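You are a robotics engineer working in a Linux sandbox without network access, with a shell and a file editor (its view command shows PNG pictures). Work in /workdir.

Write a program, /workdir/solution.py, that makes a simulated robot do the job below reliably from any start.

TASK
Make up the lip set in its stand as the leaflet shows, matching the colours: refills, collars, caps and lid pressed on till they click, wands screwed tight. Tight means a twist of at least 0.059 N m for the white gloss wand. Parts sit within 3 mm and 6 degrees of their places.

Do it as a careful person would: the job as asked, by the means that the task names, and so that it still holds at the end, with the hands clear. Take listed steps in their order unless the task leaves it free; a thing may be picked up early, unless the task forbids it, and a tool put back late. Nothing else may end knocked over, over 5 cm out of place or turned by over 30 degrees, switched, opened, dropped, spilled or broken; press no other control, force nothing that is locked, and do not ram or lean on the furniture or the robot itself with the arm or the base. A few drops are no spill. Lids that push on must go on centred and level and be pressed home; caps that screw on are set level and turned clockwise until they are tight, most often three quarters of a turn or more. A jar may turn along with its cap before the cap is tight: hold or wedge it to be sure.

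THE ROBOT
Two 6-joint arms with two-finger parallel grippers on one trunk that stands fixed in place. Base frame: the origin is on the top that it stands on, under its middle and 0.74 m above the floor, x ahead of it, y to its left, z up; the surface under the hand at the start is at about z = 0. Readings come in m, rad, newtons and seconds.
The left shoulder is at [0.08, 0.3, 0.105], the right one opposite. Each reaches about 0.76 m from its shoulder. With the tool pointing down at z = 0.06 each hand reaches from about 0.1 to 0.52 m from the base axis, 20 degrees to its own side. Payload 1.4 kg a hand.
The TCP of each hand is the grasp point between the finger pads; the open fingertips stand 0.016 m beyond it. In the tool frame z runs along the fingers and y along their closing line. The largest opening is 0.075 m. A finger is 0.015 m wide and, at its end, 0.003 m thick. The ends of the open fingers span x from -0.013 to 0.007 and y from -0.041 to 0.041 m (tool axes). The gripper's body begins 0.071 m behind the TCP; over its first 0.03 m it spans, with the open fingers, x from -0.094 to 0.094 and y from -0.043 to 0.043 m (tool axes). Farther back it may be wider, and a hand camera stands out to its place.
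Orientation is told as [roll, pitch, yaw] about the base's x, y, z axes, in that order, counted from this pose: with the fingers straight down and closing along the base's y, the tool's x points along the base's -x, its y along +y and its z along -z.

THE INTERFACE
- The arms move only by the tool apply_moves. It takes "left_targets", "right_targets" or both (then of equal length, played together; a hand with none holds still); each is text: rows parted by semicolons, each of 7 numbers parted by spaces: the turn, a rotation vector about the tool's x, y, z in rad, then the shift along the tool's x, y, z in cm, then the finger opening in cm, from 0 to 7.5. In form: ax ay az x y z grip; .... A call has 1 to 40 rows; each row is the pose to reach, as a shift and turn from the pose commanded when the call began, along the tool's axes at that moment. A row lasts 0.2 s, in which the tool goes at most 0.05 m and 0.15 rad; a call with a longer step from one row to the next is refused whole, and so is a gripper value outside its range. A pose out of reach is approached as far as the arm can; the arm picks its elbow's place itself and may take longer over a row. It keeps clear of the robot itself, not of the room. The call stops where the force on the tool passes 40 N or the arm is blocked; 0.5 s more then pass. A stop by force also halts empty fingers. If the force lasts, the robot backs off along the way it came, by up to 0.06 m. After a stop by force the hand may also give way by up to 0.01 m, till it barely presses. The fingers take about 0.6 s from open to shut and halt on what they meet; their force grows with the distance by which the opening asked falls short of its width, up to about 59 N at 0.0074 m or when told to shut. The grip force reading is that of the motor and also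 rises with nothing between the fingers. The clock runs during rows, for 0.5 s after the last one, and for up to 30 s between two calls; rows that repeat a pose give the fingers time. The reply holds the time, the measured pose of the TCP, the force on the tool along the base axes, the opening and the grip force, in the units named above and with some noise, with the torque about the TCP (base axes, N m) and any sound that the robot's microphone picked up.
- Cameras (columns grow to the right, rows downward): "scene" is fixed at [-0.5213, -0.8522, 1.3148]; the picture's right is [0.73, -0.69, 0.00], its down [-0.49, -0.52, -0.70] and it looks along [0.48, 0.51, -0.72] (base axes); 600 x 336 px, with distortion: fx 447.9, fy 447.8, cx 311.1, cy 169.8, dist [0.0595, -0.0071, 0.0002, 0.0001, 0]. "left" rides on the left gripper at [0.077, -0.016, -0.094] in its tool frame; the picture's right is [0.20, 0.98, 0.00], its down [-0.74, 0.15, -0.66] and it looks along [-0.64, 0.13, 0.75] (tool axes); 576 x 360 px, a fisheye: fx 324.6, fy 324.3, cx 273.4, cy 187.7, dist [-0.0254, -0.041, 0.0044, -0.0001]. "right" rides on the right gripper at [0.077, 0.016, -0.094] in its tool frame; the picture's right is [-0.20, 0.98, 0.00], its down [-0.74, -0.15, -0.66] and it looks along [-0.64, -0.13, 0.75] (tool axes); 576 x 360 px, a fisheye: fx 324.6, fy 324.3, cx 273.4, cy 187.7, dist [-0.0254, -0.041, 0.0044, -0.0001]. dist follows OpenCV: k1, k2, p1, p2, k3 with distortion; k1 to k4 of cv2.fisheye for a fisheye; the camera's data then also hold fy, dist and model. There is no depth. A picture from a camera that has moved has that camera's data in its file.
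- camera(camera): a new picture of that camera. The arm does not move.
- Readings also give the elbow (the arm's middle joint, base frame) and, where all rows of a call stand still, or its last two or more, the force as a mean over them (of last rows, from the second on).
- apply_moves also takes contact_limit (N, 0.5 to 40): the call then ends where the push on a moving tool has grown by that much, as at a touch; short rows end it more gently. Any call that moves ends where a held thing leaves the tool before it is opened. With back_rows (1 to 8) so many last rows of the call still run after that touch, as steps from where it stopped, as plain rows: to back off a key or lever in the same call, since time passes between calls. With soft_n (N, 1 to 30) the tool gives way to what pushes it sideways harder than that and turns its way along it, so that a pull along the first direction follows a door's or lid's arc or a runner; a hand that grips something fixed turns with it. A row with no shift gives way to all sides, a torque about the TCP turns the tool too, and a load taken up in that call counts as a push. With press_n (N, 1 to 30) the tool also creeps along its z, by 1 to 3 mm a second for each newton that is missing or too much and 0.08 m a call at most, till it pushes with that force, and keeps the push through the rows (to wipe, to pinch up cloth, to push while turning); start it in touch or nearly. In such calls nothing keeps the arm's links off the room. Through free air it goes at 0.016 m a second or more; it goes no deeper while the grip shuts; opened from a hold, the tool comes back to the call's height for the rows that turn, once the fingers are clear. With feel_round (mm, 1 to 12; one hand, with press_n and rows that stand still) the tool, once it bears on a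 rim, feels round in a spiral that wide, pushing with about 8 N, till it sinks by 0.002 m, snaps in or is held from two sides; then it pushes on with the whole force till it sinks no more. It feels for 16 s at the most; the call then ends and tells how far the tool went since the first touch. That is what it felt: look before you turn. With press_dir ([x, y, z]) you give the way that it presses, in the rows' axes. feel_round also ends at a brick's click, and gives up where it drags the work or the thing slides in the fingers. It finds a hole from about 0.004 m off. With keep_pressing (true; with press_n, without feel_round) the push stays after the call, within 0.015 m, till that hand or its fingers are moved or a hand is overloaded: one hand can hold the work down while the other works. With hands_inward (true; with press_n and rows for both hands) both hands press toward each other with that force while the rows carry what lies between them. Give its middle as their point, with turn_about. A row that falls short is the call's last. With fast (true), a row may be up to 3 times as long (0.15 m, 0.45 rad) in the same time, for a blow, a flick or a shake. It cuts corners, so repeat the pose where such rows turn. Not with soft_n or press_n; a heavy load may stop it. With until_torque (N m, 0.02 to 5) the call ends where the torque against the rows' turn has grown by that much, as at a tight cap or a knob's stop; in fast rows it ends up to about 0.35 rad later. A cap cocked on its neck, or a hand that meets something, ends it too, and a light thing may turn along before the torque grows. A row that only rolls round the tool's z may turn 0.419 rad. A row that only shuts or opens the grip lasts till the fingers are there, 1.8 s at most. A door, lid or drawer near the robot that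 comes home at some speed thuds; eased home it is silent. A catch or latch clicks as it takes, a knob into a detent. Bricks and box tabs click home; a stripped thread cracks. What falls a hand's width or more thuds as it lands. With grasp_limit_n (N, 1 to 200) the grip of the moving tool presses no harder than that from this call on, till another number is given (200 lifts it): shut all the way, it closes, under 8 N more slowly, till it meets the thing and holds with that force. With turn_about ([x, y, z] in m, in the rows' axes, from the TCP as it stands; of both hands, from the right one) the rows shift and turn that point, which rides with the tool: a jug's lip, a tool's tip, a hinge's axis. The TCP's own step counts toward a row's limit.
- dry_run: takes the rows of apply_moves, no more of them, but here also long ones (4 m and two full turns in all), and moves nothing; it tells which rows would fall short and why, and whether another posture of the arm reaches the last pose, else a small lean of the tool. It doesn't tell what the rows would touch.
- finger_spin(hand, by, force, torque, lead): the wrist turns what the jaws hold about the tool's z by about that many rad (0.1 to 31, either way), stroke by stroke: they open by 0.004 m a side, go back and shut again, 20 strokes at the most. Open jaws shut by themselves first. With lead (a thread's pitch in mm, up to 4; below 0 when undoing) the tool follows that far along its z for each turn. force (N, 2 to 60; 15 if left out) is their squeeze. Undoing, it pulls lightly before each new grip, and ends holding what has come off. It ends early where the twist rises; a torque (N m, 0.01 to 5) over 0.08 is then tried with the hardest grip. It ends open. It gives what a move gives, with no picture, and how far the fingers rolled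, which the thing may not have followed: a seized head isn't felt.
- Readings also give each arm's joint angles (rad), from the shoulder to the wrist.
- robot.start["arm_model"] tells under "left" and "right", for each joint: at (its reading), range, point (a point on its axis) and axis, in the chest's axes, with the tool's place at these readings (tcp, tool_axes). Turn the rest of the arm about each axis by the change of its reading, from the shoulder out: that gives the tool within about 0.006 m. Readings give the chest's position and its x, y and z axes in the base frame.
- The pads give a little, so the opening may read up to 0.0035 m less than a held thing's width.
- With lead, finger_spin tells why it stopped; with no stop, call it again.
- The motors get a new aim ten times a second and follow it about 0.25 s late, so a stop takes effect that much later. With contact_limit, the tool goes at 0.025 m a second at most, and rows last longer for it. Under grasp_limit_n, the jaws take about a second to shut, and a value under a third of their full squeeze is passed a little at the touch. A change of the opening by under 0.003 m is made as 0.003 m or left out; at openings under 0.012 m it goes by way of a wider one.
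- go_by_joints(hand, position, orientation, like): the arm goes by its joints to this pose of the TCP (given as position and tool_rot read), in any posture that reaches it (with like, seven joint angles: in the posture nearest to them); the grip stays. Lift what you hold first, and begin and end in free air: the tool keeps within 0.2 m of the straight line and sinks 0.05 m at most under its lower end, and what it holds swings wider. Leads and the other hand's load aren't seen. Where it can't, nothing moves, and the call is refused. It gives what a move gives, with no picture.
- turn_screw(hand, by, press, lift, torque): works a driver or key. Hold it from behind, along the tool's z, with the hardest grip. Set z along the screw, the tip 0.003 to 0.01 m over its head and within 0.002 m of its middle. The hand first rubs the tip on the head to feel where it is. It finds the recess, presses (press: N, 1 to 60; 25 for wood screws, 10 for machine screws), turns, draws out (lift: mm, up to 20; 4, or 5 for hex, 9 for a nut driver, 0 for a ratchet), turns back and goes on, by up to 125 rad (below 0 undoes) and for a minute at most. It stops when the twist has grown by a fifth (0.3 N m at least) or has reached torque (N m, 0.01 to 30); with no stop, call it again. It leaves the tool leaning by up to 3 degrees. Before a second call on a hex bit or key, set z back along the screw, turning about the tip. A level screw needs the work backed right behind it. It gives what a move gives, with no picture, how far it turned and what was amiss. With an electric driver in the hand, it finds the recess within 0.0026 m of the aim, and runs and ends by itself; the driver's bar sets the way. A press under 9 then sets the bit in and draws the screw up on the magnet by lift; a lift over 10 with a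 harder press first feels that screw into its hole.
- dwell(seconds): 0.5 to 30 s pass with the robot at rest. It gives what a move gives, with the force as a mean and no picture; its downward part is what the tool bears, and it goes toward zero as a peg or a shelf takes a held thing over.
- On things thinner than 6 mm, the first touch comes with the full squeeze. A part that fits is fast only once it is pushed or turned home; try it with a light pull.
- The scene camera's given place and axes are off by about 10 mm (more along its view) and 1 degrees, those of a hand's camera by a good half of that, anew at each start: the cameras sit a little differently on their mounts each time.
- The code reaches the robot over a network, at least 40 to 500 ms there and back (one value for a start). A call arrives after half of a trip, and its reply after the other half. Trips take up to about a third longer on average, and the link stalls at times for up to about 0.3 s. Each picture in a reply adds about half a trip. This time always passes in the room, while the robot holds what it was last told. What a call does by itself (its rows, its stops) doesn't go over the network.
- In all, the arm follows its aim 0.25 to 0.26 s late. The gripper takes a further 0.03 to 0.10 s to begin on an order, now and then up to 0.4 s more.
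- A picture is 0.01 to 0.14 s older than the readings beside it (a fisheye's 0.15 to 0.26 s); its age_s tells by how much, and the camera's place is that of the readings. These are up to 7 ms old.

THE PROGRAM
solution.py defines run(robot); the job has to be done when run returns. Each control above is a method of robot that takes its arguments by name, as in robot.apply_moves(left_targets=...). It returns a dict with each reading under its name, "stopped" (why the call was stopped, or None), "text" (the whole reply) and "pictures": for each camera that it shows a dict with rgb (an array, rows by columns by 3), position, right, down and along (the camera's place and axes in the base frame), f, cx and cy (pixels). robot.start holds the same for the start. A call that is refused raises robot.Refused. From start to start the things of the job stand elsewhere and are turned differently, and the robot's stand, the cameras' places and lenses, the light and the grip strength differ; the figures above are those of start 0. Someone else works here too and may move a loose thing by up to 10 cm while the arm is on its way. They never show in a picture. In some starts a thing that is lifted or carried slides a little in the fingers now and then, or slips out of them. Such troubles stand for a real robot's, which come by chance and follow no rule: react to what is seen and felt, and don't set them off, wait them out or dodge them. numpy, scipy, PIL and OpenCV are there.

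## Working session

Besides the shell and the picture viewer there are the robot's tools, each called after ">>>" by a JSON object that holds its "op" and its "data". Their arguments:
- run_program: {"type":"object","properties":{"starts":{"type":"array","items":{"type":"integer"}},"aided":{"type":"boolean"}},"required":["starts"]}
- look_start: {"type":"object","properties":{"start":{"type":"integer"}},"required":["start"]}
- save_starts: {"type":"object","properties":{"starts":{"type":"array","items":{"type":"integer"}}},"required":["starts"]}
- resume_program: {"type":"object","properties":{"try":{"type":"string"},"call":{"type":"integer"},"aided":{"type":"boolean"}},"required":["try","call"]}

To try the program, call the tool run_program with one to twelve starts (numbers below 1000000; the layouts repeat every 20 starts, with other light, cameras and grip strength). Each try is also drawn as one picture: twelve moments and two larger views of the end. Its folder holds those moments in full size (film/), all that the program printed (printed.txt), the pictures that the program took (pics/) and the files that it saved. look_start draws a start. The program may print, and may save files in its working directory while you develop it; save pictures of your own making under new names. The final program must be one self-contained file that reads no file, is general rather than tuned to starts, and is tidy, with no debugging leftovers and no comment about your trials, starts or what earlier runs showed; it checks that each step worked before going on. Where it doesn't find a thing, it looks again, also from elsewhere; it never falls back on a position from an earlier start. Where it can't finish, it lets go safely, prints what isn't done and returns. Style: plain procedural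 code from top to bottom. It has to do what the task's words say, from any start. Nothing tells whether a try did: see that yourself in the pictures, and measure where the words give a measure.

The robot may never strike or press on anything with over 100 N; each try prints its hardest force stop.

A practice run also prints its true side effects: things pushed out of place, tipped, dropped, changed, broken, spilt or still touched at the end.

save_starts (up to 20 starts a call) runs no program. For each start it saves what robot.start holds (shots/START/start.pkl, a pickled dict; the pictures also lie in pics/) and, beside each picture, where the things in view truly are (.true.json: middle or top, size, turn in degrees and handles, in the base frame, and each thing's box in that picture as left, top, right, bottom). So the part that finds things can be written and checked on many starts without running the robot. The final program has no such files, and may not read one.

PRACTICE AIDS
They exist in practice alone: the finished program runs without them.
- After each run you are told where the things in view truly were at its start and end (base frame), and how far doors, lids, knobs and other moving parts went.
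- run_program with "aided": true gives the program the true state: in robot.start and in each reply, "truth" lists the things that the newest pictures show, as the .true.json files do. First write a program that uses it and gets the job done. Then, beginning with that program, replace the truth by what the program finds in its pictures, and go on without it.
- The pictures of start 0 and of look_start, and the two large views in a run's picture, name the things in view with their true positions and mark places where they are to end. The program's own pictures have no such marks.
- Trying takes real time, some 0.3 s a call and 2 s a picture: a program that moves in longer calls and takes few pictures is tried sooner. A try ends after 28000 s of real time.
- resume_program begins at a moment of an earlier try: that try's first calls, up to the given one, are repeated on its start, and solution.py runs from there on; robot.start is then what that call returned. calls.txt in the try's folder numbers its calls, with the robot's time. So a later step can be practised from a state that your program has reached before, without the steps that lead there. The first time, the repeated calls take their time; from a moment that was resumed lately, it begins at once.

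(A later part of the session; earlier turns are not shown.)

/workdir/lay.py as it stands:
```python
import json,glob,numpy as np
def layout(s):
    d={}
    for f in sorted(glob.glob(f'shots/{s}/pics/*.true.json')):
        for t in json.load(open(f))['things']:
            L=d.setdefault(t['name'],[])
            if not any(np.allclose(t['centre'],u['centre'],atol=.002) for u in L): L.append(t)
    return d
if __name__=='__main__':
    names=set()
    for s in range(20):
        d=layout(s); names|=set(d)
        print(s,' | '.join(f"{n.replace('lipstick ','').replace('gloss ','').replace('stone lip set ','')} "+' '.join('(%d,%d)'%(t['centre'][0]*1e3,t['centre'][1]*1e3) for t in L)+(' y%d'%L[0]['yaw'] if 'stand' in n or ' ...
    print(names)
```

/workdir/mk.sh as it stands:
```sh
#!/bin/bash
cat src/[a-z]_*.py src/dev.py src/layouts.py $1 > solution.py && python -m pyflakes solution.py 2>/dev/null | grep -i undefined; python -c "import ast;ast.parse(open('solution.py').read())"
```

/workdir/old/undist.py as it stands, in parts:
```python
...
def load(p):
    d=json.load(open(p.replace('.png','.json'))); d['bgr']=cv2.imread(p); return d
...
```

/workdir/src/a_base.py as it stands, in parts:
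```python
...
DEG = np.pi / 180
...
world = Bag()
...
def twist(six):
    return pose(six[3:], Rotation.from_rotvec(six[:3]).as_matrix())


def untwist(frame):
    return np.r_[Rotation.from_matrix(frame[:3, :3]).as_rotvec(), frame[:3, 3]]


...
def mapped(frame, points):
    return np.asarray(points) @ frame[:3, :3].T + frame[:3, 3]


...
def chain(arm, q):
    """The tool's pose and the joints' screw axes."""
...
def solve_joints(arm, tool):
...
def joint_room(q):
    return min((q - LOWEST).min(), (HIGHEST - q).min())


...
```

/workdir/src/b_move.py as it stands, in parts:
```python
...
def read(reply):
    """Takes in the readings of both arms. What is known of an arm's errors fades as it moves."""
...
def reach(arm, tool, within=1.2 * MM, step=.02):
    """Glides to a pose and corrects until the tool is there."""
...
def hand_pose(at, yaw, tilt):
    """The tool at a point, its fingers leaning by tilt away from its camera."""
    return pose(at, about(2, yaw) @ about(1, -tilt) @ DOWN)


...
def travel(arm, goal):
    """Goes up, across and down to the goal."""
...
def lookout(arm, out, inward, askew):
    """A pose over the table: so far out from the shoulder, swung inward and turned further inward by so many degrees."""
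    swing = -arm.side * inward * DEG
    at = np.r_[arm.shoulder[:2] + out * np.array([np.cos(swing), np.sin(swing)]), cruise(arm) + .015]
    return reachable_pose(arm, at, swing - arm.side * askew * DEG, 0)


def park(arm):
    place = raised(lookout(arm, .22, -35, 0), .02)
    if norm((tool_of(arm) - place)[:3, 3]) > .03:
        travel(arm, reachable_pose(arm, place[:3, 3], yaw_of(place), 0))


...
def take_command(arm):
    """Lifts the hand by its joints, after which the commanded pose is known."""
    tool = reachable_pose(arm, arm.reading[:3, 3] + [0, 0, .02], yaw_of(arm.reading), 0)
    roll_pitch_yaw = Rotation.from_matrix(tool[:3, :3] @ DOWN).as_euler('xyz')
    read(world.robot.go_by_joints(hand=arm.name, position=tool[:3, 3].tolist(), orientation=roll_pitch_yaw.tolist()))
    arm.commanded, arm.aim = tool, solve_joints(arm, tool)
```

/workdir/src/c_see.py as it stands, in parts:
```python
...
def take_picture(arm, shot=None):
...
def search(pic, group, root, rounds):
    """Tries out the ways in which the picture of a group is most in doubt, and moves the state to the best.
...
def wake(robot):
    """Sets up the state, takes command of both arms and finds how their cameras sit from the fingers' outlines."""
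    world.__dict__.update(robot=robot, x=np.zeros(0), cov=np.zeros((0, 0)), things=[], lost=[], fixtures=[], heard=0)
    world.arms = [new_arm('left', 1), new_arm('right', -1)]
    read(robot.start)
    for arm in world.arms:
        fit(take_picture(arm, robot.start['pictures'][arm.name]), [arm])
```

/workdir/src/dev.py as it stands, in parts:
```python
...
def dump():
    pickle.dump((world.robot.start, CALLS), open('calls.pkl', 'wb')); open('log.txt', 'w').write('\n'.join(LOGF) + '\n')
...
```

```bash
cd /workdir; tail -32 runs/024_start1/log.txt | cut -c1-220; echo; grep -n "SETBACK" -B22 runs/024_start10/log.txt | cut -c1-200 | head -70
```

```text
[62 138s]       look right share 0.86  missing [] held  cpu 0.11
[62 138s] view right [  0.21  52.   -25.  ] known 20 unsure ['purple case']
[64 142s]       look right share 0.90  missing [] held  cpu 0.12
[64 142s] view right [ 0.16  7.   45.  ] known 20 unsure ['purple case']
[66 145s]       look right share 0.93  missing [] held  cpu 0.12
[66 145s] view right [ 0.21 37.   10.  ] known 20 unsure ['purple case']
[68 148s]       look right share 0.86  missing [] held  cpu 0.13
[68 148s] view right [  0.21  37.   -25.  ] known 20 unsure ['purple case']
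[69 151s] Traceback (most recent call last):
  File "solution.py", line 1684, in run
    look_for(list(world.lost)); note_fixtures(); checkpoint()
    ~~~~~~~~^^^^^^^^^^^^^^^^^^
  File "solution.py", line 1185, in look_for
    travel(arm, lookout(arm, *view))
    ~~~~~~^^^^^^^^^^^^^^^^^^^^^^^^^^
  File "solution.py", line 452, in travel
    follow(arm, path[:-2] + [joints_for(arm, goal)])
    ~~~~~~^^^^^^^^^^^^^^^^^^^^^^^^^^^^^^^^^^^^^^^^^^
  File "solution.py", line 374, in follow
    reply = send(arm, aims + aims[-1:] * 2 + [resting_aim(arm, last)])
  File "solution.py", line 351, in send
    reply = read(world.robot.apply_moves(**{f'{arm.name}_targets': text}, **options))
                 ~~~~~~~~~~~~~~~~~~~~~~~^^^^^^^^^^^^^^^^^^^^^^^^^^^^^^^^^^^^^^^^^^^^
  File "solution.py", line 1611, in call
    r = getattr(s.robot, name)(**k)
           ~~~~~~~~~~~~^^
Refused: row 14 steps farther than a row can; nothing moved


64-[78 128s]    slid [ 52.77 -58.63   2.6   -0.41  -3.56  -5.12] [-1.4, -1.2, 0.3]
65-[79 130s]    righted [  5.77  -5.28  -0.25   0.76  -1.35 -11.2 ] [-0.8, 0.2, -2.5]
66-[80 130s]       look right share 0.89  missing [] held 0.60 cpu 0.12
67-[80 130s]    seen [  6.8  -14.64   0.37   1.27  -0.49 -10.92] 0.60 1.00 ERR [0.97 0.2  0.07] tilt 1
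68-[80 130s] ENTERED brown tube 0
69-[81 131s]    sink F 0 short 7.92 off [ 0.57 -5.08 -1.12  1.21 -0.59] F [-0.2, -0.8, 1.5] None 
70-[82 132s]    sink F 0 short 3.71 off [ 1.23 -9.04 -1.05  1.35  0.23] F [-0.2, 0.9, 2.1] None 
71-[83 133s]    sink F 0 short -0.24 off [ 0.38 -6.98 -1.21  1.45 -0.1 ] F [0.3, 0.1, 3.1] None 
72-[84 134s]    sink F 0 short -0.63 off [ 1.21 -9.03 -1.08  1.73  0.43] F [1.0, 2.6, 7.6] None 
73-[85 135s]    sink F 3 short -1.15 off [-0.78 -8.9   0.61  1.61  0.23] F [0.4, 0.8, 10.0] None 
74-[87 136s]       look right share 0.89  missing [] held 0.60 cpu 0.10
75-[87 136s]   pressed -1.18 0.60 ERR [ 0.56  0.1  -1.19] tilt 0
76-[90 140s]       look right share 0.86  missing [] held  cpu 0.13
77-[90 140s] left tube [  -11.75    -3.25 -3139.59    -0.25    -0.41     0.73] 0.79 snaps 0 ERR [-0.89  0.18  0.73] tilt 0
78-[90 140s] checkpoint 90
79-[90 140s] ==== teal tube white stand right tilt 8.00 cost 0.53 spot None
80-[92 144s]       look right share 0.86  missing [] held  cpu 0.16
81-[94 146s]       look right share 0.83  missing [] held  cpu 0.16
82-[94 146s] pick h 46.00 miss [ 0.42  0.72  4.44  0.22 -2.06 -1.62] sup 0.35
83-[98 151s]       look right share 0.82  missing [] held  cpu 0.14
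84-[98 151s] pick h 3.00 miss [-1.97  1.79 -2.22 -0.18  0.98  1.49] sup 0.31
85-[103 158s] closed gap 24.10 force 25.80 miss [ 1.91 -3.27  0.09 -1.65  0.4  -1.31]
86:[103 158s] SETBACK the fingers missed the teal tube
--
146-[177 268s]    sink F 3 short 14.67 off [ -4.32 -24.77   1.03   3.    -0.11] F [-1.6, -1.8, -0.6] None 
147-[178 269s]    sink F 6 short 13.62 off [ -4.97 -20.68  -0.1    1.83  -0.3 ] F [0.6, 0.7, 3.6] None 
148-[179 270s]    sink F 6 short 12.67 off [ -4.63 -16.65  -0.14   1.11  -0.06] F [-0.1, 0.0, 2.8] None 
149-[180 271s]    sink F 9 short 3.23 off [-4.64  7.61 -0.52 -1.59 -0.37] F [-0.2, 0.4, 1.9] None 
150-[181 272s]    sink F 9 short -1.46 off [-4.74  5.54 -0.48 -1.6  -0.64] F [5.1, 5.9, 12.3] None 
151-[182 273s]    sink F 9 short -1.88 off [-5.29 -1.54  0.59 -1.21 -0.73] F [4.8, 5.0, 13.9] None 
152-[183 274s]    sink F 12 short -2.27 off [-5.34 -2.54  0.6  -1.18 -0.45] F [4.5, 5.4, 16.4] None 
153-[184 275s]    sink F 15 short -2.69 off [-7.21 -1.34  0.42 -1.19 -0.06] F [0.2, 1.3, 15.3] None 
154-[185 276s]    sink F 18 short -4.51 off [-7.2  -1.34  1.42 -0.97  0.13] F [-0.6, -0.9, 18.1] None 
155-[186 276s]    sink F 18 short -5.51 off [-7.2  -1.36  1.43 -1.04 -0.09] F [2.0, 1.3, 19.3] None 
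156-[187 278s]    sink F 18 short -5.82 off [-7.19 -1.36  1.43 -0.97 -0.03] F [1.8, 1.9, 20.2] None 
157-[188 278s]    sink F 21 short -7.90 off [-7.33 -3.4   1.45 -0.71 -0.28] F [1.6, 1.4, 22.5] None SNAP
158-[192 282s]       look right share 0.89  missing [] held  cpu 0.16
159-[192 282s] left collar [ -1.44   0.33 656.18   0.01  -0.03  -0.08] 0.88 snaps 1 ERR [-0.27 -0.04 -0.08] tilt 0
160-[192 282s] checkpoint 192
161-[192 282s] ==== gold collar brown tube right tilt 8.00 cost 0.06 spot None
162-[194 287s]       look right share 0.89  missing [] held  cpu 0.14
163-[200 292s]       look right share 0.86  missing [] held  cpu 0.10
164-[200 292s] pick h 17.80 miss [  8.69 -13.08 -12.94  -1.92  -3.61   8.1 ] sup 0.93
165-[205 295s]       look right share 0.84  missing [] held  cpu 0.09
166-[205 295s] pick h 3.00 miss [ 10.09 -12.88 -12.93  -0.02  -3.91  22.51] sup 0.93
167-[210 301s] closed gap 0.00 force 0.00 miss [  9.92 -12.93 -14.92   0.11  -4.09  24.9 ]
168:[210 301s] SETBACK the fingers missed the gold collar
169-[210 301s] checkpoint 210
170-[214 307s]       look right share 0.89  missing [] held  cpu 0.14
171-[214 307s] view right [ 0.16 10.   35.  ] known 21 unsure ['gold collar']
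172-[216 309s]       look right share 0.90  missing [] held  cpu 0.10
173-[216 309s] view right [ 0.2 -5.  35. ] known 21 unsure []
174-[216 309s] ==== gold collar brown tube right tilt 8.00 cost 0.06 spot None
175-[218 312s]       look right share 0.88  missing [] held  cpu 0.11
176-[224 327s]       look right share 0.90  missing [] held  cpu 0.07
177-[224 327s] pick h 17.80 miss [ -48.08   25.57 -482.36   32.81  -53.77   11.91] sup 0.85
178-[229 339s]       look right share 0.86  missing [] held  cpu 0.07
179-[229 339s] pick h 3.00 miss [ -47.86   22.25 -467.28   32.79  -54.7    11.65] sup 0.81
180-[234 351s] closed gap 0.20 force 0.20 miss [ -52.04   12.23 -465.76   32.78  -54.3    11.15]
181:[234 351s] SETBACK the fingers missed the gold collar
182-[234 351s] checkpoint 234
183-[238 358s]       look right share 0.93  missing [] held  cpu 0.07
184-[238 358s] view right [ 0.16 10.   35.  ] known 21 unsure ['gold collar']
185-[240 359s]       look right share 0.95  missing [] held  cpu 0.07
186-[240 359s] view right [ 0.2 -5.  35. ] known 21 unsure []
187-[240 359s] ==== gold collar brown tube right tilt 8.00 cost 0.06 spot None
188-[242 360s]       look right share 0.95  missing [] held  cpu 0.07
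189-[248 364s]       look right share 0.96  missing [] held  cpu 0.07
190-[248 364s] pick h 17.80 miss [ -122.26    30.87 -1264.81    43.65  -153.01   134.2 ] sup 0.93
191-[253 367s]       look right share 0.97  missing [] held  cpu 0.07
```

View /workdir/runs/024_start0/film.png

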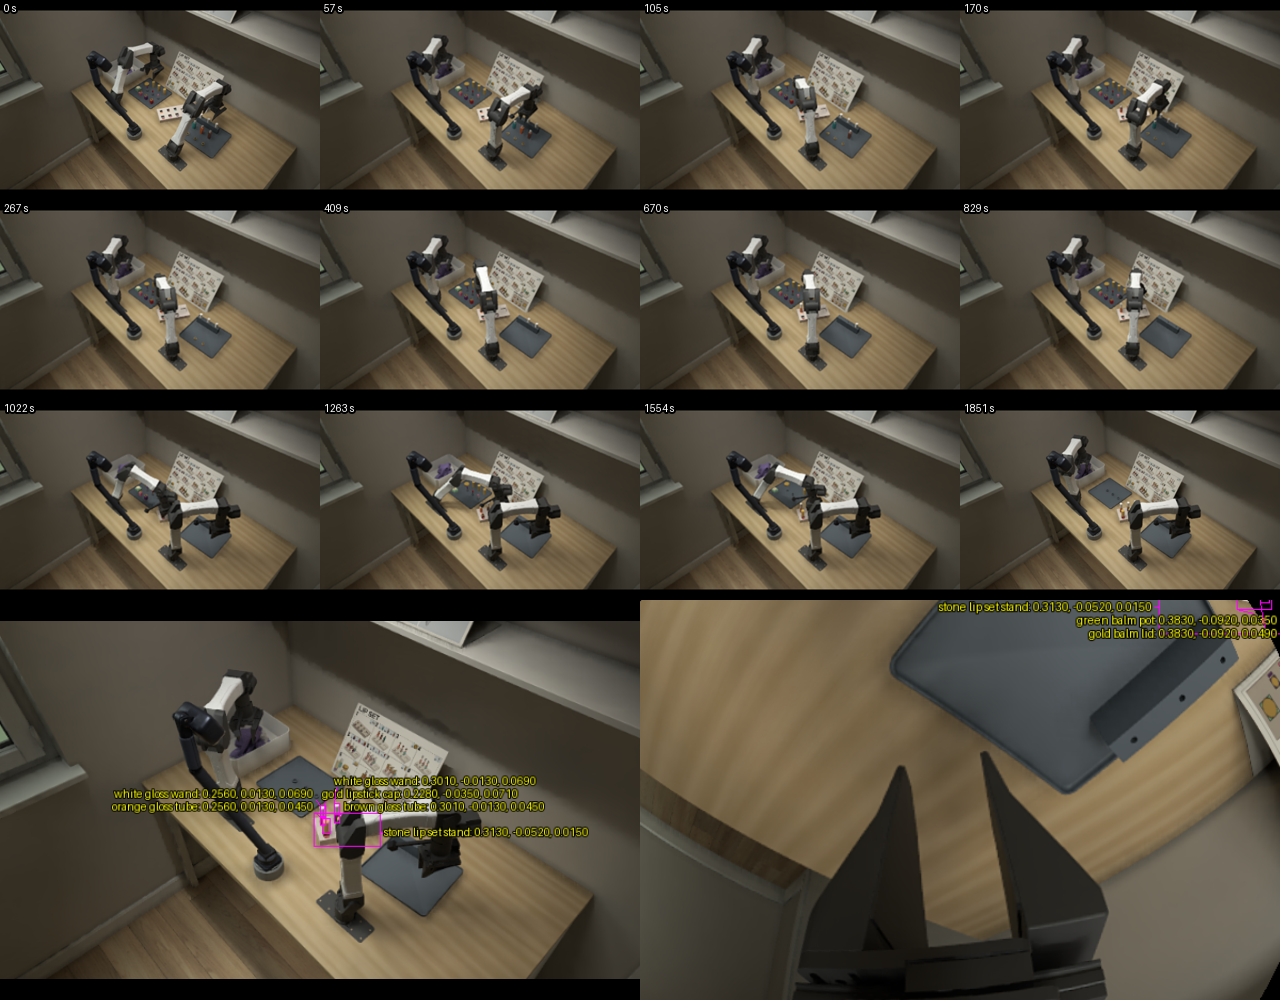

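```bash
cd /workdir && cat > calls.py <<'EOF'
import pickle,sys,numpy as np
np.set_printoptions(precision=3,suppress=True,linewidth=200)
st,C=pickle.load(open(f'runs/{sys.argv[1]}/calls.pkl','rb')); a,b=int(sys.argv[2]),int(sys.argv[3]); full=len(sys.argv)>4
for i,(n,k,r) in list(enumerate(C,1))[a-1:b]:
    if n=='camera': continue
    arm='left' if 'left_targets' in k or k.get('hand')=='left' else 'right'
    t=r['text']; extra=[l for l in t.split('\n') if not l.startswith(('left','right','time_s','chest'))]
    rows=k.get(arm+'_targets','').split(';')
    print(i,'%.0fs'%r['time_s'],arm,len(rows),np.array(r[arm+'_position']),np.array(r[arm+'_joint angles']) if arm+'_joint angles' in r else '',r['stopped'],' | '.join(extra)[:260])
    if full: print('    last row',rows[-1])
EOF
python calls.py 024_start10 190 226 1 | cut -c1-420
```

```text
190 281s right 2 [0.331 0.    0.091] [0.829 0.661 0.    1.07  1.349 1.573 0.075] None 
    last row -0.00000 -0.00000 -0.00000 0.00000 0.00000 -0.00000 3.20000
191 282s right 6 [0.329 0.    0.113] [0.834 0.667 0.    0.972 1.438 1.578 0.079] None 
    last row 0.01248 -0.00966 -0.00469 -0.12333 0.10567 -2.14433 3.20000
193 287s right 17 [ 0.199 -0.254  0.158] [ 0.321 -0.405  0.     2.002  1.431  1.59   0.059] None 
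    last row 0.04517 -0.03606 0.48914 26.46086 -9.46916 -6.03482 3.20000
195 289s right 10 [ 0.209 -0.245  0.049] [ 0.337 -0.314  0.     2.381  0.991  1.58   0.082] None 
    last row 0.00284 0.01095 0.00136 -0.16828 0.16641 11.48328 3.20000
196 290s right 4 [ 0.21  -0.245  0.048] [ 0.339 -0.314  0.     2.384  0.984  1.58   0.084] None 
    last row 0.00140 -0.00073 0.00200 -0.02335 -0.01404 0.07009 3.20000
197 291s right 4 [ 0.21  -0.245  0.048] [ 0.339 -0.314  0.     2.384  0.984  1.58   0.084] None 
    last row 0.00281 0.00143 -0.00104 0.02312 -0.08927 0.05977 3.20000
198 291s right 4 [ 0.21  -0.245  0.048] [ 0.339 -0.314  0.     2.384  0.984  1.58   0.084] None 
    last row 0.00181 0.00151 -0.00004 0.02516 -0.05953 0.05960 3.20000
199 292s right 4 [ 0.21  -0.245  0.048] [ 0.339 -0.314  0.     2.384  0.983  1.58   0.084] None 
    last row 0.00173 0.00031 -0.00002 -0.01548 -0.05728 0.03687 3.20000
201 293s right 5 [ 0.21  -0.245  0.048] [ 0.339 -0.312  0.     2.384  0.983  1.58   0.084] None 
    last row 0.00107 -0.00439 -0.00642 0.14036 0.03275 1.43590 3.20000
202 294s right 5 [ 0.21  -0.245  0.048] [ 0.339 -0.312  0.     2.386  0.983  1.58   0.084] None 
    last row 0.00160 -0.00011 -0.00159 -0.00506 -0.03333 0.00409 3.20000
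203 295s right 5 [ 0.21  -0.245  0.048] [ 0.339 -0.312  0.     2.386  0.983  1.578  0.084] None 
    last row 0.00149 -0.00008 -0.00160 -0.00143 -0.03186 0.00034 3.20000
204 295s right 5 [ 0.21  -0.245  0.048] [ 0.339 -0.312  0.     2.386  0.983  1.578  0.084] None 
    last row 0.00000 -0.00000 -0.00160 -0.00001 -0.00704 -0.00001 3.20000
206 296s right 5 [ 0.21  -0.245  0.048] [ 0.339 -0.312  0.     2.386  0.983  1.578  0.084] None 
    last row -0.00058 0.00003 -0.00118 0.03340 0.00966 0.28866 3.20000
207 297s right 5 [ 0.21  -0.245  0.048] [ 0.339 -0.312  0.     2.386  0.981  1.578  0.084] None 
    last row 0.00000 -0.00000 0.00000 -0.00001 -0.00000 -0.00000 3.20000
208 298s right 5 [ 0.209 -0.245  0.047] [ 0.339 -0.312  0.     2.386  0.981  1.578  0.084] None 
    last row 0.00000 -0.00000 -0.00000 -0.00000 0.00000 -0.00000 3.20000
209 299s right 5 [ 0.209 -0.245  0.047] [ 0.339 -0.312  0.     2.386  0.981  1.578  0.086] None 
    last row 0.00000 -0.00000 0.00001 -0.00003 -0.00001 -0.00002 3.20000
210 301s right 2 [ 0.209 -0.244  0.047] [ 0.339 -0.312  0.     2.388  0.981  1.578  0.086] None 
    last row 0.00000 -0.00000 -0.00000 0.00000 -0.00000 0.00000 0.00000
211 302s right 2 [ 0.209 -0.244  0.047] [ 0.339 -0.312  0.     2.388  0.979  1.578  0.086] None 
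    last row 0.00000 -0.00000 -0.00000 0.00000 -0.00000 0.00000 3.20000
212 306s right 18 [ 0.211 -0.245  0.171] [ 0.333 -0.278  0.     1.873  1.503  1.578  0.091] None 
    last row 0.00123 0.01292 0.01171 -1.28846 0.00377 -12.97934 3.20000
213 307s right 10 [ 0.212 -0.251  0.179] [ 0.314 -0.302  0.     1.852  1.515  1.576  0.023] None 
    last row -0.07400 -0.03979 -0.44572 1.16637 -3.13130 -1.57157 3.20000
215 309s right 11 [ 0.242 -0.281  0.188] [ 0.103 -0.213  0.     1.751  1.522  1.593  0.106] None 
    last row 0.04254 0.05114 0.24107 -0.09413 -6.08868 -0.59156 3.20000
217 312s right 9 [ 0.236 -0.196  0.173] [ 0.463 -0.194  0.     1.792  1.44   1.635  0.62 ] None 
    last row 0.02027 -0.02539 0.18456 1.13440 8.41841 1.81504 3.20000
219 316s right 17 [ 0.248 -0.195  0.052] [ 0.431 -0.112  0.     2.211  0.967  1.63   0.639] None 
    last row 0.00183 0.00169 0.03127 -0.10308 0.24665 11.44778 3.20000
220 319s right 11 [ 0.252 -0.198  0.057] [ 0.422 -0.138  0.     2.208  0.967  1.637  0.637] None 
    last row -0.00110 -0.00105 -0.00317 -0.03570 0.07945 0.01463 3.20000
221 322s right 11 [ 0.253 -0.198  0.059] [ 0.424 -0.143  0.     2.208  0.97   1.648  0.637] None 
    last row -0.00181 -0.00365 -0.00120 -0.02287 0.02129 -0.05746 3.20000
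222 325s right 11 [ 0.252 -0.2    0.057] [ 0.424 -0.143  0.     2.215  0.965  1.655  0.637] None 
    last row -0.00023 -0.00138 -0.00006 -0.00761 0.00362 -0.02251 3.20000
223 327s right 11 [ 0.252 -0.2    0.058] [ 0.422 -0.147  0.     2.213  0.967  1.653  0.639] None 
    last row 0.00001 0.00035 -0.00007 0.00911 0.00036 -0.00239 3.20000
225 330s right 11 [ 0.253 -0.198  0.043] [ 0.436 -0.124  0.     2.255  0.902  1.658  0.635] None 
    last row -0.00111 -0.00186 -0.01358 0.19105 0.20114 1.42024 3.20000
226 333s right 11 [ 0.254 -0.198  0.048] [ 0.431 -0.127  0.     2.239  0.918  1.656  0.635] None 
    last row 0.00008 0.00169 0.00002 0.03929 -0.00182 -0.00764 3.20000
```

```bash
cd /workdir && python - <<'EOF'
exec(open('off.py').read())
st,C=pickle.load(open('runs/024_start10/calls.pkl','rb'))
print(C[200][2]['text'][:900]); print(C[200][2].keys())
print([ (j['at'],j['range']) for j in st['arm_model']['right']['joints']] if 'joints' in st['arm_model']['right'] else st['arm_model']['right'])
for n in (194,200,206,214,218,224):
    w=pickle.load(open('runs/024_start10/pre%04d.pkl'%n,'rb')); a=w['arms'][1]
    print(n,'q',a.q,'aim',a.aim, 'cmd-read',untwist(inv(a.reading)@a.commanded)*1e3)
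EOF
```

```text
time_s: 293.1
left_position: [0.2353, 0.4174, 0.1918]
left_tool_rot: [0.005, -0.145, 0.609]
left_ft_force: [-0.2, -0.3, 0.5]
left_moment: [0.0, 0.02, 0.0]
left_finger_gap: 0.0751
left_grip_force: 0.1
left_joint angles: [-0.588, -0.162, 0.0, 1.691, 1.468, 1.58, 0.023]
left_elbow: [0.041, 0.2871, 0.3661]
right_position: [0.2097, -0.2448, 0.0479]
right_tool_rot: [0.0, -0.087, 0.255]
right_ft_force: [2.0, 0.7, 4.7]
right_moment: [-0.27, 0.53, -0.04]
right_finger_gap: 0.0319
right_grip_force: 0.1
right_joint angles: [0.339, -0.312, 0.0, 2.384, 0.983, 1.58, 0.084]
right_elbow: [0.0019, -0.3199, 0.3559]
right hand out of reach, approached as far as the arm can: row 1 (row 1: the arm would meet the robot's body; short by 0.015 m and 0.035 rad)
right joints allow a turn about the tool's z of: [2.094, 0.0]
chest position: [0.0001, 0.0, 0.1049]
chest axes: [[1.0, 0.0, 0.0], [0.0, 1.0, 0.0], [0.0, 0
dict_keys(['stopped', 'text', 'time_s', 'left_position', 'left_tool_rot', 'left_ft_force', 'left_moment', 'left_finger_gap', 'left_grip_force', 'left_joint angles', 'left_elbow', 'right_position', 'right_tool_rot', 'right_ft_force', 'right_moment', 'right_finger_gap', 'right_grip_force', 'right_joint angles', 'right_elbow', 'right hand out of reach, approached as far as the arm can', "right joints allow a turn about the tool's z of", 'chest position', 'chest axes', 'truth', 'pictures'])
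{'at': [0.0103, 0.44838, 0.0, 1.28805, 1.42367, 1.55736, 0.01449], 'range': [[-2.58309, 3.01942], [-1.53589, 2.05949], [0.0, 0.0], [0.03491, 3.05433], [-1.53589, 1.53589], [0.03491, 3.10669], [-2.05949, 2.05949]], 'point': [[0.06, -0.3, -0.0409], [0.08, -0.2998, 0.0], [0.08, -0.2998, 0.0], [0.1944, -0.2986, 0.2379], [0.446, -0.296, 0.2567], [0.4841, -0.2956, 0.182], [0.4439, -0.2956, 0.1474]], 'axis': [[0.0, 0.0, 1.0], [-0.0103, 0.9999, 0.0], [0.0, 0.0, 0.0], [-0.0103, 0.9999, 0.0], [-0.0103, 0.9999, 0.0], [-0.9998, -0.0103, 0.0185], [-0.0186, 0.0133, -0.9997]], 'slides': [False, False, False, False, False, False, False], 'tcp': [0.3975, -0.2936, 0.0173], 'tool_axes': [[-0.9998, 0.0041, 0.0187], [0.0044, 0.9999, 0.0132], [-0.0186, 0.0133, -0.9997]]}
194 q [ 0.32 -0.41  0.43 -0.14 -0.02 -0.06] aim [ 0.33 -0.4   0.44 -0.15 -0.01 -0.06] cmd-read [-7.89  5.38 -1.77 -1.17  2.02  3.54]
200 q [ 0.34 -0.31  0.81 -0.59 -0.01 -0.08] aim [ 0.32 -0.3   0.84 -0.64 -0.02 -0.06] cmd-read [12.08 -9.19 -6.26 -2.03 -5.24 10.24]Traceback (most recent call last):
  File "<stdin>", line 6, in <module>
FileNotFoundError: [Errno 2] No such file or directory: 'runs/024_start10/pre0206.pkl'
```

```bash
cd /workdir && python - <<'EOF'
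import pickle,re
for s in (0,1,4,10):
    st,C=pickle.load(open(f'runs/024_start{s}/calls.pkl','rb')); k0=0
    for i,(n,k,r) in enumerate(C,1):
        m=re.findall('(left|right) hand out of reach.*?: (.*)',r['text'])
        if m and (s!=10 or 209<i<222) and k0<12: k0+=1; print(s,i,m[0][0],len(k.get(m[0][0]+'_targets').split(';')),m[0][1][:230])
EOF
tail -50 runs/024_start4/log.txt | cut -c1-180 | head -28
```

```text
10 213 right 10 row 1 (row 1: joint 4 at its end (1 is at the shoulder); short by 0.004 m and 0.017 rad)
10 215 right 11 row 6 (row 6: joint 4 at its end (1 is at the shoulder); short by 0.023 m and 0.087 rad)
[731 1255s]    sink F 3 short 2.15 off [ 3.74 -9.36 -0.05 -0.35  0.09] F [-1.4, -1.0, 7.8] None 
[732 1256s]    sink F 6 short 1.65 off [ 3.69 -7.34 -2.08 -0.54 -0.08] F [-1.8, -0.9, 11.1] None 
[733 1257s]    sink F 9 short 0.53 off [ 1.68 -7.29  0.74 -0.15  0.53] F [0.2, 0.1, 16.3] None SNAP
[737 1262s]       look right share 0.86  missing [] held  cpu 0.15
[737 1262s] left refill [  -0.35    3.31 2302.58    0.01    0.04    1.2 ] 0.78 snaps 1 ERR [-0.15 -0.38  0.94] tilt 0
[737 1262s] checkpoint 737
[737 1262s] ==== purple refill purple case left tilt 20.00 cost 1.68 spot None
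[740 1271s]       look left share 0.81  missing [] held  cpu 0.11
[743 1276s]       look left share 0.72  missing [] held  cpu 0.10
[743 1276s] pick h 39.50 miss [ 1.29 -5.06  7.46 -0.9  -1.64  0.41] sup 0.73
[745 1279s]       look left share 0.67  missing [] held  cpu 0.09
[745 1279s] pick h 3.00 miss [-0.26 -0.34  5.05  0.42  0.28  0.66] sup 0.70
[747 1282s] closed gap 11.50 force 25.30 miss [-2.27 -0.28  6.51 -0.23  0.11 -0.86]
[748 1284s] checkpoint 748
[750 1289s]       look left share 0.83  missing [] held 0.67 cpu 0.13
[752 1292s]       look left share 0.73  missing [] held 0.80 cpu 0.13
[752 1292s] over [  7.29 -42.73   9.14   2.43   4.73  19.35] in hand [  4.45 -25.81   0.06   0.08   0.19   0.29] sup 0.80 0.74
[752 1292s] Traceback (most recent call last):
  File "solution.py", line 1685, in run
    for kind, colour in jobs(): do_job(kind, colour)
                                ~~~~~~^^^^^^^^^^^^^^
  File "solution.py", line 1589, in do_job
    fit_part(kind, colour)
    ~~~~~~~~^^^^^^^^^^^^^^
  File "solution.py", line 1550, in fit_part
    enter(arm, holder, yaw)
    ~~~~~^^^^^^^^^^^^^^^^^^
  File "solution.py", line 1353, in enter
```

```bash
cd /workdir && python - <<'EOF'
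exec(open('off.py').read())
import re
for run,idx in (('024_start10',(212,213,215,217)),('024_start4',(749,751)),('024_start1',(67,69))):
    st,C=pickle.load(open(f'runs/{run}/calls.pkl','rb'))
    for i in idx:
        n,k,r=C[i-1]; arm='left' if 'left_targets' in k else 'right'
        rows=np.array([[float(v) for v in x.split()] for x in k[arm+'_targets'].split(';')]); T=[np.eye(4)]+[twist(np.r_[x[:3],x[3:6]/100]) for x in rows]
        print(run,i,len(rows),'steps',np.array([norm(untwist(inv(a)@b)[:3]) for a,b in zip(T,T[1:])]).max(),r[arm+'_joint angles'],[l[:200] for l in r['text'].split('\n') if 'reach' in l])
for run,n in (('024_start4',752),('024_start1',68),('024_start10',214),('024_start10',216),('024_start10',218)):
    w=pickle.load(open(f'runs/{run}/pre%04d.pkl'%n,'rb')); a=w['arms'][run!='024_start4']
    print(run,n,'q',a.q,'aim',a.aim, 'cmd-read',untwist(inv(a.reading)@a.commanded)*1e3, 'cmd vs aim',untwist(inv(chain(a,a.aim)[0])@a.commanded)*1e3)
EOF
tail -22 runs/024_start4/log.txt | cut -c1-150 | grep -v '\^' | head -12;  tail -14 runs/024_start10/log.txt | cut -c1-150 | grep -v '\^' | head -12
```

```text
024_start10 212 18 steps 0.059428571619960915 [0.333, -0.278, 0.0, 1.873, 1.503, 1.578, 0.091] []
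024_start10 213 10 steps 0.10759669440059412 [0.314, -0.302, 0.0, 1.852, 1.515, 1.576, 0.023] ['right hand out of reach, approached as far as the arm can: row 1 (row 1: joint 4 at its end (1 is at the shoulder); short by 0.004 m and 0.017 rad)']
024_start10 215 11 steps 0.12481760480070928 [0.103, -0.213, 0.0, 1.751, 1.522, 1.593, 0.106] ['right hand out of reach, approached as far as the arm can: row 6 (row 6: joint 4 at its end (1 is at the shoulder); short by 0.023 m and 0.087 rad)']
024_start10 217 9 steps 0.09713288375474241 [0.463, -0.194, 0.0, 1.792, 1.44, 1.635, 0.62] []
024_start4 749 21 steps 0.1012602903136886 [1.068, 0.75, 0.0, 0.599, 1.34, 1.511, 0.066] []
024_start4 751 8 steps 0.07936336182395501 [1.061, 0.929, 0.0, 0.506, 1.323, 1.503, 0.068] []
024_start1 67 10 steps 0.12679884463196026 [0.62, -0.113, 0.0, 1.751, 1.475, 1.609, 0.408] []
024_start1 69 13 steps 0.10616997016749823 [-0.63, -0.148, 0.0, 1.691, 1.468, 1.614, -0.016] []
024_start4 752 q [-1.06  0.93 -1.07 -0.24 -0.07  0.07] aim [-1.06  0.94 -1.1  -0.23 -0.07  0.07] cmd-read [ 5.78  5.32  0.32  0.51 -1.12 -0.36] cmd vs aim [-0.  0. -0.  0.  0. -0.]
024_start1 68 q [ 0.62 -0.11  0.18 -0.1  -0.04 -0.41] aim [ 0.62 -0.12  0.18 -0.1  -0.04 -0.41] cmd-read [-0.63 -4.88  4.89 -0.33 -0.22 -0.8 ] cmd vs aim [-0. -0.  0. -0.  0.  0.]
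024_start10 214 q [ 0.32 -0.3   0.28 -0.05 -0.01 -0.02] aim [ 0.2  -0.4   0.39 -0.1   0.07  0.51] cmd-read [ -52.83  -49.05 -416.32   12.55  -27.9    12.33] cmd vs aim [0. 0. 0. 0. 0. 0.]
024_start10 216 q [ 0.1  -0.21  0.18 -0.05 -0.02 -0.1 ] aim [-0.05 -0.21  0.25 -0.1   0.03  0.52] cmd-read [ -39.95    3.34 -469.54   -5.19  -45.68   17.51] cmd vs aim [ 0.  0. -0.  0.  0.  0.]
024_start10 218 q [ 0.46 -0.19  0.22 -0.13 -0.06 -0.62] aim [ 0.31 -0.39  0.45 -0.16 -0.02 -0.03] cmd-read [ -27.42   15.43 -441.31   26.94  -65.56   17.61] cmd vs aim [-0. -0.  0. -0.  0.  0.]
    reach(arm, holding_pose(thing, raised(mouth(), fit.over)), 2.5 * MM)
  File "solution.py", line 403, in reach
    glide(arm, tool, step)
  File "solution.py", line 394, in glide
    follow(arm, [joints_for(arm, each) for each in line(tool_of(arm), tool, step)])
  File "solution.py", line 374, in follow
    reply = send(arm, aims + aims[-1:] * 2 + [resting_aim(arm, last)])
  File "solution.py", line 351, in send
    reply = read(world.robot.apply_moves(**{f'{arm.name}_targets': text}, **options))
  File "solution.py", line 1611, in call
    r = getattr(s.robot, name)(**k)
  File "solution.py", line 374, in follow
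    reply = send(arm, aims + aims[-1:] * 2 + [resting_aim(arm, last)])
  File "solution.py", line 351, in send
    reply = read(world.robot.apply_moves(**{f'{arm.name}_targets': text}, **options))
  File "solution.py", line 1611, in call
    r = getattr(s.robot, name)(**k)
Refused: row 1 steps farther than a row can; nothing moved
```

```bash
cd /workdir && cat > e17.py <<'EOF'
import re
def run(robot):
    wake(robot); out=[]
    for arm in world.arms: take_command(arm)
    for arm in world.arms: park(arm)
    for arm in world.arms[::-1]:
        travel(arm, lookout(arm,.24,10,0))
        for z in (.01,.03,.06,.1,.17):
            for tilt in (0,10,20,30):
                for askew in ((0,30,-30,60,-60,90,-90) if arm.name=='right' else (0,40)):
                    for inward in ((20,) if askew else (20,-20,70)):
                        sw=-arm.side*inward*DEG; outs=np.arange(.27,.075,-.005)
                        T=[hand_pose(np.r_[arm.shoulder[:2]+o*np.array([np.cos(sw),np.sin(sw)]),z],sw+askew*DEG,tilt*DEG) for o in outs]
                        ok=[joint_room(solve_joints(arm,t))>0 for t in T]
                        T=[t for t,k in zip(T,ok) if k]; outs=outs[ok]
                        if not T: continue
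                        text=';'.join(' '.join(f'{v:.5f}' for v in np.r_[untwist(inv(arm.commanded)@t)*[1,1,1,100,100,100],3]) for t in T)
                        try: r=robot.dry_run(**{arm.name+'_targets':text})['text']
                        except Exception as e: r=repr(e)
                        out.append((arm.name,z,tilt,askew,inward,outs,r))
        park(arm)
    pickle.dump(out,open('dry.pkl','wb')); print(len(out)); print(out[3][-1][:600])
EOF
./mk.sh e17.py; grep -n "view" runs/024_start1/log.txt | cut -c1-150 | head -24; ls runs/024_start1/pics | grep png | head -30 | tr '\n' ' '
```

```text
2:[5 9s] view left [ 0.3 55.   0. ] known 10 unsure ['white stand', 'orange tube', 'brown tube', 'teal tube']
4:[7 14s] view left [  0.25  40.   -35.  ] known 11 unsure ['orange tube', 'brown tube', 'teal tube', 'gold collar']
6:[9 19s] view left [ 0.2 -5.  35. ] known 11 unsure ['orange tube', 'brown tube', 'teal tube', 'gold collar']
8:[11 23s] view left [ 0.25 25.    0.  ] known 11 unsure ['orange tube', 'brown tube', 'teal tube', 'gold collar']
10:[13 27s] view left [  0.25  25.   -35.  ] known 11 unsure ['orange tube', 'brown tube', 'teal tube', 'gold collar']
12:[16 37s] view right [ 0.3 55.   0. ] known 11 unsure ['orange tube', 'brown tube', 'teal tube', 'gold collar']
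14:[18 41s] view right [  0.25  40.   -35.  ] known 16 unsure ['orange tube', 'brown tube', 'teal tube', 'gold collar']
16:[20 46s] view right [ 0.2 -5.  35. ] known 18 unsure ['teal tube', 'white wand', 'white wand', 'white wand']
18:[22 49s] view right [ 0.25 25.    0.  ] known 20 unsure ['white wand', 'white wand', 'white wand', 'purple case']
20:[24 52s] view right [  0.25  25.   -35.  ] known 20 unsure ['white wand', 'white wand', 'purple case']
22:[27 59s] view left [ 0.16 10.   35.  ] known 20 unsure ['white wand', 'white wand', 'purple case']
24:[29 62s] view left [  0.25 -20.    70.  ] known 20 unsure ['white wand', 'white wand', 'purple case']
26:[31 67s] view left [  0.25  10.   -35.  ] known 20 unsure ['white wand', 'white wand', 'purple case']
28:[33 71s] view left [ 0.25 40.    0.  ] known 20 unsure ['white wand', 'white wand', 'purple case']
30:[35 76s] view left [  0.3  10.  -70. ] known 20 unsure ['white wand', 'white wand', 'purple case']
32:[38 84s] view right [ 0.16 10.   35.  ] known 20 unsure ['purple case']
34:[40 87s] view right [  0.25 -20.    70.  ] known 20 unsure ['purple case']
36:[42 92s] view right [  0.25  10.   -35.  ] known 20 unsure ['purple case']
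38:[44 96s] view right [ 0.25 40.    0.  ] known 20 unsure ['purple case']
40:[46 102s] view right [  0.3  10.  -70. ] known 20 unsure ['purple case']
42:[49 112s] view left [ 0.26 67.   10.  ] known 20 unsure ['purple case']
44:[51 116s] view left [  0.21  52.   -25.  ] known 20 unsure ['purple case']
46:[53 119s] view left [ 0.16  7.   45.  ] known 20 unsure ['purple case']
48:[55 122s] view left [ 0.21 37.   10.  ] known 20 unsure ['purple case']
000_left.png 000_right.png 000_scene.png 006_left.png 009_left.png 011_left.png 014_left.png 017_left.png 021_right.png 023_right.png 026_right.png 028_right.png 031_right.png 035_left.png 037_left.png 040_left.png 042_left.png 045_left.png 049_right.png 051_right.png 054_right.png 056_right.png 059_right.png 063_left.png 065_left.png 068_left.png 070_left.png 072_left.png 076_right.png 079_right.png 
```

>>> {"op": "run_program", "data": {"starts": [3], "aided": true}}

```text
start 3: the program ran to its end; ended at 45 s after 264 calls; force stops 0; side effects: none; picture: runs/025_start3/film.png
truly, at the start (base frame, m): stone lip set stand middle [0.309, 0.024, 0.015], turned -10.0 degrees; red lipstick case middle [0.264, 0.196, 0.026], turned 93.0 degrees; pink lipstick case middle [0.258, 0.32, 0.026], turned 93.0 degrees; purple lipstick case middle [0.261, 0.258, 0.026], turned 93.0 degrees; orange gloss tube middle [0.338, -0.267, 0.044], turned 83.0 degrees; brown gloss tube middle [0.33, -0.329, 0.044], turned 83.0 degrees; teal gloss tube middle [0.346, -0.206, 0.044], turned 83.0 degrees; green balm pot middle [0.281, 0.378, 0.02], turned 93.0 degrees; red lipstick refill middle [0.331, 0.261, 0.029], turned 93.0 degrees; gold lipstick cap middle [0.398, 0.326, 0.032], turned 93.0 degrees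; pink lipstick refill middle [0.334, 0.199, 0.029], turned 93.0 degrees; gold lipstick cap middle [0.401, 0.264, 0.032], turned 93.0 degrees; purple lipstick refill middle [0.328, 0.323, 0.029], turned 93.0 degrees; gold lipstick cap middle [0.404, 0.202, 0.032], turned 93.0 degrees; gold gloss collar middle [0.277, -0.197, 0.01], turned 83.0 degrees; white gloss wand middle [0.417, -0.215, 0.05], turned 83.0 degrees
truly, at the end (base frame, m): stone lip set stand middle [0.309, 0.024, 0.015], turned -10.0 degrees; red lipstick case middle [0.264, 0.196, 0.026], turned 93.0 degrees; pink lipstick case middle [0.258, 0.32, 0.026], turned 93.0 degrees; purple lipstick case middle [0.261, 0.258, 0.026], turned 93.0 degrees; orange gloss tube middle [0.338, -0.267, 0.044], turned 83.0 degrees; brown gloss tube middle [0.33, -0.329, 0.044], turned 83.0 degrees; teal gloss tube middle [0.346, -0.206, 0.044], turned 83.0 degrees; green balm pot middle [0.281, 0.378, 0.02], turned 93.0 degrees; red lipstick refill middle [0.331, 0.261, 0.029], turned 93.0 degrees; gold lipstick cap middle [0.398, 0.326, 0.032], turned 93.0 degrees; pink lipstick refill middle [0.334, 0.199, 0.029], turned 93.0 degrees; gold lipstick cap middle [0.401, 0.264, 0.032], turned 93.0 degrees; purple lipstick refill middle [0.328, 0.323, 0.029], turned 93.0 degrees; gold lipstick cap middle [0.404, 0.202, 0.032], turned 93.0 degrees; gold gloss collar middle [0.277, -0.197, 0.01], turned 83.0 degrees; white gloss wand middle [0.417, -0.215, 0.05], turned 83.0 degrees
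256
right hand would fall short: row 24, 25, 26, 27, 28, 29, 30, 31, 32, 33, 34, 35, 36, 37, 38, 39 (row 24: the arm would meet the robot's body; short by 0.003 m and 0.0 rad; no clear posture reaches the last pose from here; it does with the tool turned by [0.332, 0.401, 0.0] rad about the base axes)
```

```bash
cd /workdir && python - <<'EOF'
import pickle,re,numpy as np,collections
D=pickle.load(open('runs/025_start3/dry.pkl','rb')); tab=collections.defaultdict(dict); why=collections.Counter()
for name,z,tilt,askew,inward,outs,r in D:
    m=re.search(r'\(row (\d+): ([^;]*)',r)
    if m: why[m.group(2)]+=1
    v=('%3d%s'%(round(outs[int(m.group(1))-1]*1e3),'b' if 'body' in m.group(2) else '?')) if m else '<%3d'%round(outs[-1]*1e3)
    tab[(name,z,tilt)][(askew,inward)]=v
print(why)
for k,v in tab.items():
    if k[1]==.01 and k[2]==0: print(' '*18,list(v))
    print(k,' '.join(v.values()))
EOF
cat raw.py
```

```text
Counter({"the arm would meet the robot's body": 206})
                   [(0, 20), (0, -20), (0, 70), (30, 20), (-30, 20), (60, 20), (-60, 20), (90, 20), (-90, 20)]
('right', 0.01, 0) 160b 160b 160b 155b 105b 105b 110b 125b 120b
('right', 0.01, 10) 180b 180b 180b 165b 115b 115b 115b 120b 125b
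('right', 0.01, 20) 190b 190b 190b 170b 110b 115b 120b 125b 125b
('right', 0.01, 30) 195b 195b 250b 155b 180b 115b 120b 125b 125b
('right', 0.03, 0) 155b 155b 155b 150b  80b 115b 115b 125b 125b
('right', 0.03, 10) 175b 175b 175b 160b 105b 125b 125b 125b 130b
('right', 0.03, 20) 195b 195b 195b 170b 120b 130b 130b 125b 125b
('right', 0.03, 30) 200b 200b 200b 170b 115b 130b 135b 125b 125b
('right', 0.06, 0) 140b 140b 140b 135b  80b 115b 115b 120b 125b
('right', 0.06, 10) 165b 165b 165b 150b  90b 125b 120b 125b 125b
('right', 0.06, 20) 190b 185b 185b 160b 100b 130b 125b 125b 125b
('right', 0.06, 30) 205b 205b 205b 175b 110b 135b 135b 120b 120b
('right', 0.1, 0) 100b 100b 100b  85b  80b 105b 105b 105b 110b
('right', 0.1, 10) 120b 120b 120b  85b  80b 105b 105b 110b 110b
('right', 0.1, 20) 155b 155b 155b 125b  80b 110b 105b 110b 110b
('right', 0.1, 30) 185b 185b 185b 145b  85b 110b 110b <125 <125
('right', 0.17, 0) <155 <155 <155 <160 <160 <170 <170 <190 <190
('right', 0.17, 10) <105 <105 <105 <110 <110 <140 <140 <205 <205
('right', 0.17, 20) < 80 < 80 < 80 < 95 < 95 <135 <135
('right', 0.17, 30) < 80 < 80 < 80 < 95 < 95 <145 <145
                   [(0, 20), (0, -20), (0, 70), (40, 20)]
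('left', 0.01, 0) 160b 160b 160b  85b
('left', 0.01, 10) 180b 180b 180b  95b
('left', 0.01, 20) 190b 190b 190b 105b
('left', 0.01, 30) 195b 195b 250b 150b
('left', 0.03, 0) 155b 155b 155b  90b
('left', 0.03, 10) 175b 175b 175b 105b
('left', 0.03, 20) 195b 195b 195b 115b
('left', 0.03, 30) 205b 200b 200b 120b
('left', 0.06, 0) 140b 140b 140b  90b
('left', 0.06, 10) 165b 165b 165b 100b
('left', 0.06, 20) 190b 185b 185b 110b
('left', 0.06, 30) 205b 205b 205b 120b
('left', 0.1, 0) 100b 100b 100b  90b
('left', 0.1, 10) 120b 120b 120b  90b
('left', 0.1, 20) 155b 155b 155b  90b
('left', 0.1, 30) 185b 185b 185b  95b
('left', 0.17, 0) <155 <155 <155 <160
('left', 0.17, 10) <105 <105 <105 <120
('left', 0.17, 20) < 80 < 80 < 80 <105
('left', 0.17, 30) < 80 < 80 < 80 <110
import sys,cv2,numpy as np,glob,pickle
# raw.py run x0 y0 x1 y1 cols zoom n1 n2 ... raw pictures from calls.pkl (flipped coordinates)
run=sys.argv[1]; x0,y0,x1,y1,cols,z=map(int,sys.argv[2:8]); ims=[]; cache={}
for n in sys.argv[8:]:
    r=run
    if ':' in n: r,n=n.split(':'); r=run.rsplit('start',1)[0]+'start'+r
    if r not in cache:
        C=pickle.load(open(f'runs/{r}/calls.pkl','rb'))[1]; cache[r]=(C,int(open(f'runs/{r}/calls.txt').read().split('\n')[-2].split()[0])-len(C))
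    C,c0=cache[r]
    p=list(C[int(n)-c0-1][2]['pictures'].values())[0]['rgb'][::-1,::-1,::-1][y0:y1,x0:x1]
    im=cv2.resize((255*(p/255.)**.7).astype(np.uint8),None,fx=z,fy=z,interpolation=cv2.INTER_CUBIC); cv2.putText(im,r[4:]+' '+n,(5,22),0,.7,(0,255,255),2); ims.append(im)
while len(ims)%cols: ims.append(np.zeros_like(ims[0]))
im=np.vstack([np.hstack(ims[i:i+cols]) for i in range(0,len(ims),cols)])
k=min(1,1700/im.shape[1]); cv2.imwrite('v/a.png',cv2.resize(im,None,fx=k,fy=k,interpolation=cv2.INTER_AREA))
```

```bash
cd /workdir && python - <<'EOF'
exec(open('off.py').read())
import re
from scipy.optimize import least_squares
D=pickle.load(open('runs/025_start3/dry.pkl','rb')); R=[]
for name,z,tilt,askew,inward,outs,r in D:
    m=re.search(r'\(row (\d+): ([^;]*)',r)
    if m and outs[int(m.group(1))-1]>.137 and not (z==.01 and tilt==30):
        R.append((1 if name=='left' else -1,hand_pose((outs[int(m.group(1))-1]+.0025,0,z),askew*DEG,tilt*DEG)))
def d(p,side,T):
    P=mapped(T,(p[0],p[1]*side,p[2])); return np.hypot(np.hypot(P[0],P[1]),max(0,P[2]-p[3]))
f=least_squares(lambda p:[d(p,*r)-p[4] for r in R],[.1,-.02,-.1,.1,.07]); print(f.x*1e3,np.std(f.fun)*1e3,abs(f.fun).max()*1e3)
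p=f.x; bad=0;n=0
for name,z,tilt,askew,inward,outs,r in D:
    m=re.search(r'\(row (\d+): ([^;]*)',r); k=int(m.group(1))-1 if m else len(outs)
    for i,o in enumerate(outs):
        ok=o>.14 and d(p,1 if name=='left' else -1,hand_pose((o,0,z),askew*DEG,tilt*DEG))>p[4]+.008
        if ok and i>=k: bad+=1; print(name,z,tilt,askew,inward,round(o,3))
        if not ok and i<k and o>.14: n+=1
print(bad,n)
EOF
cat > raw.py <<'EOF'
import sys,cv2,numpy as np,glob,pickle
# raw.py run x0 y0 x1 y1 cols zoom n1 n2 ... : pictures by camera call number (flipped coordinates)
def picfile(run,n):
    C=CACHE.setdefault(run,None) or pickle.load(open(f'runs/{run}/calls.pkl','rb'))[1]; CACHE[run]=C
    c0=int(open(f'runs/{run}/calls.txt').read().split('\n')[-2].split()[0])-len(C)
    cams=[i+c0+1 for i,c in enumerate(C) if c[0]=='camera']
    files=sorted((f for f in glob.glob(f'runs/{run}/pics/*.png') if not f.split('/')[-1].startswith('000_')),key=lambda f:int(f.split('/')[-1].split('_')[0]))
    return files[len(files)-len(cams)+cams.index(n)],C[n-c0-1]
CACHE={}
if __name__=='__main__':
    run=sys.argv[1]; x0,y0,x1,y1,cols,z=map(int,sys.argv[2:8]); ims=[]
    for n in sys.argv[8:]:
        r=run
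        if ':' in n: r,n=n.split(':'); r=run.rsplit('start',1)[0]+'start'+r
        p=cv2.imread(picfile(r,int(n))[0])[::-1,::-1][y0:y1,x0:x1]
        im=cv2.resize((255*(p/255.)**.7).astype(np.uint8),None,fx=z,fy=z,interpolation=cv2.INTER_CUBIC); cv2.putText(im,r[4:]+' '+n,(5,22),0,.7,(0,255,255),2); ims.append(im)
    while len(ims)%cols: ims.append(np.zeros_like(ims[0]))
    im=np.vstack([np.hstack(ims[i:i+cols]) for i in range(0,len(ims),cols)])
    k=min(1,1700/im.shape[1]); cv2.imwrite('v/a.png',cv2.resize(im,None,fx=k,fy=k,interpolation=cv2.INTER_AREA))
EOF
cat >> off.py <<'EOF'

from raw import picfile
def replay(run,n):
    """State before the look at call n, and its picture."""
    world.__dict__.clear(); world.__dict__.update(pickle.load(open(f'runs/{run}/pre%04d.pkl'%n,'rb'))); world.cov=world.cov.astype(float); world.keep_states=False
    f,c=picfile(run,n); name=c[1]['camera']; shot=dict(c[2]['pictures'][name]); shot['rgb']=cv2.imread(f)[...,::-1].copy(); world.reply=c[2]
    return take_picture(world.arms[name=='right'],shot)
EOF
python raw.py 024_start1 0 0 576 360 3 1 5 7 11 13 33 51; ls runs/024_start1/pics | grep -c png; ls runs/024_start0/pics | grep -c png; grep -c camera runs/024_start0/calls.txt
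```

```text
[  73.25   -7.07 -100.19   96.73   92.  ] 2.1627817875572144 5.392990177557983
right 0.01 30 0 70 0.25
right 0.01 30 0 70 0.245
right 0.01 30 0 70 0.24
right 0.01 30 0 70 0.235
right 0.01 30 0 70 0.23
right 0.01 30 0 70 0.225
right 0.01 30 0 70 0.22
right 0.01 30 0 70 0.215
right 0.01 30 -30 20 0.18
right 0.01 30 -30 20 0.175
left 0.01 30 0 70 0.25
left 0.01 30 0 70 0.245
left 0.01 30 0 70 0.24
left 0.01 30 0 70 0.235
left 0.01 30 0 70 0.23
left 0.01 30 0 70 0.225
left 0.01 30 0 70 0.22
left 0.01 30 0 70 0.215
left 0.01 30 40 20 0.15
left 0.01 30 40 20 0.145
20 217
33
240
237
```

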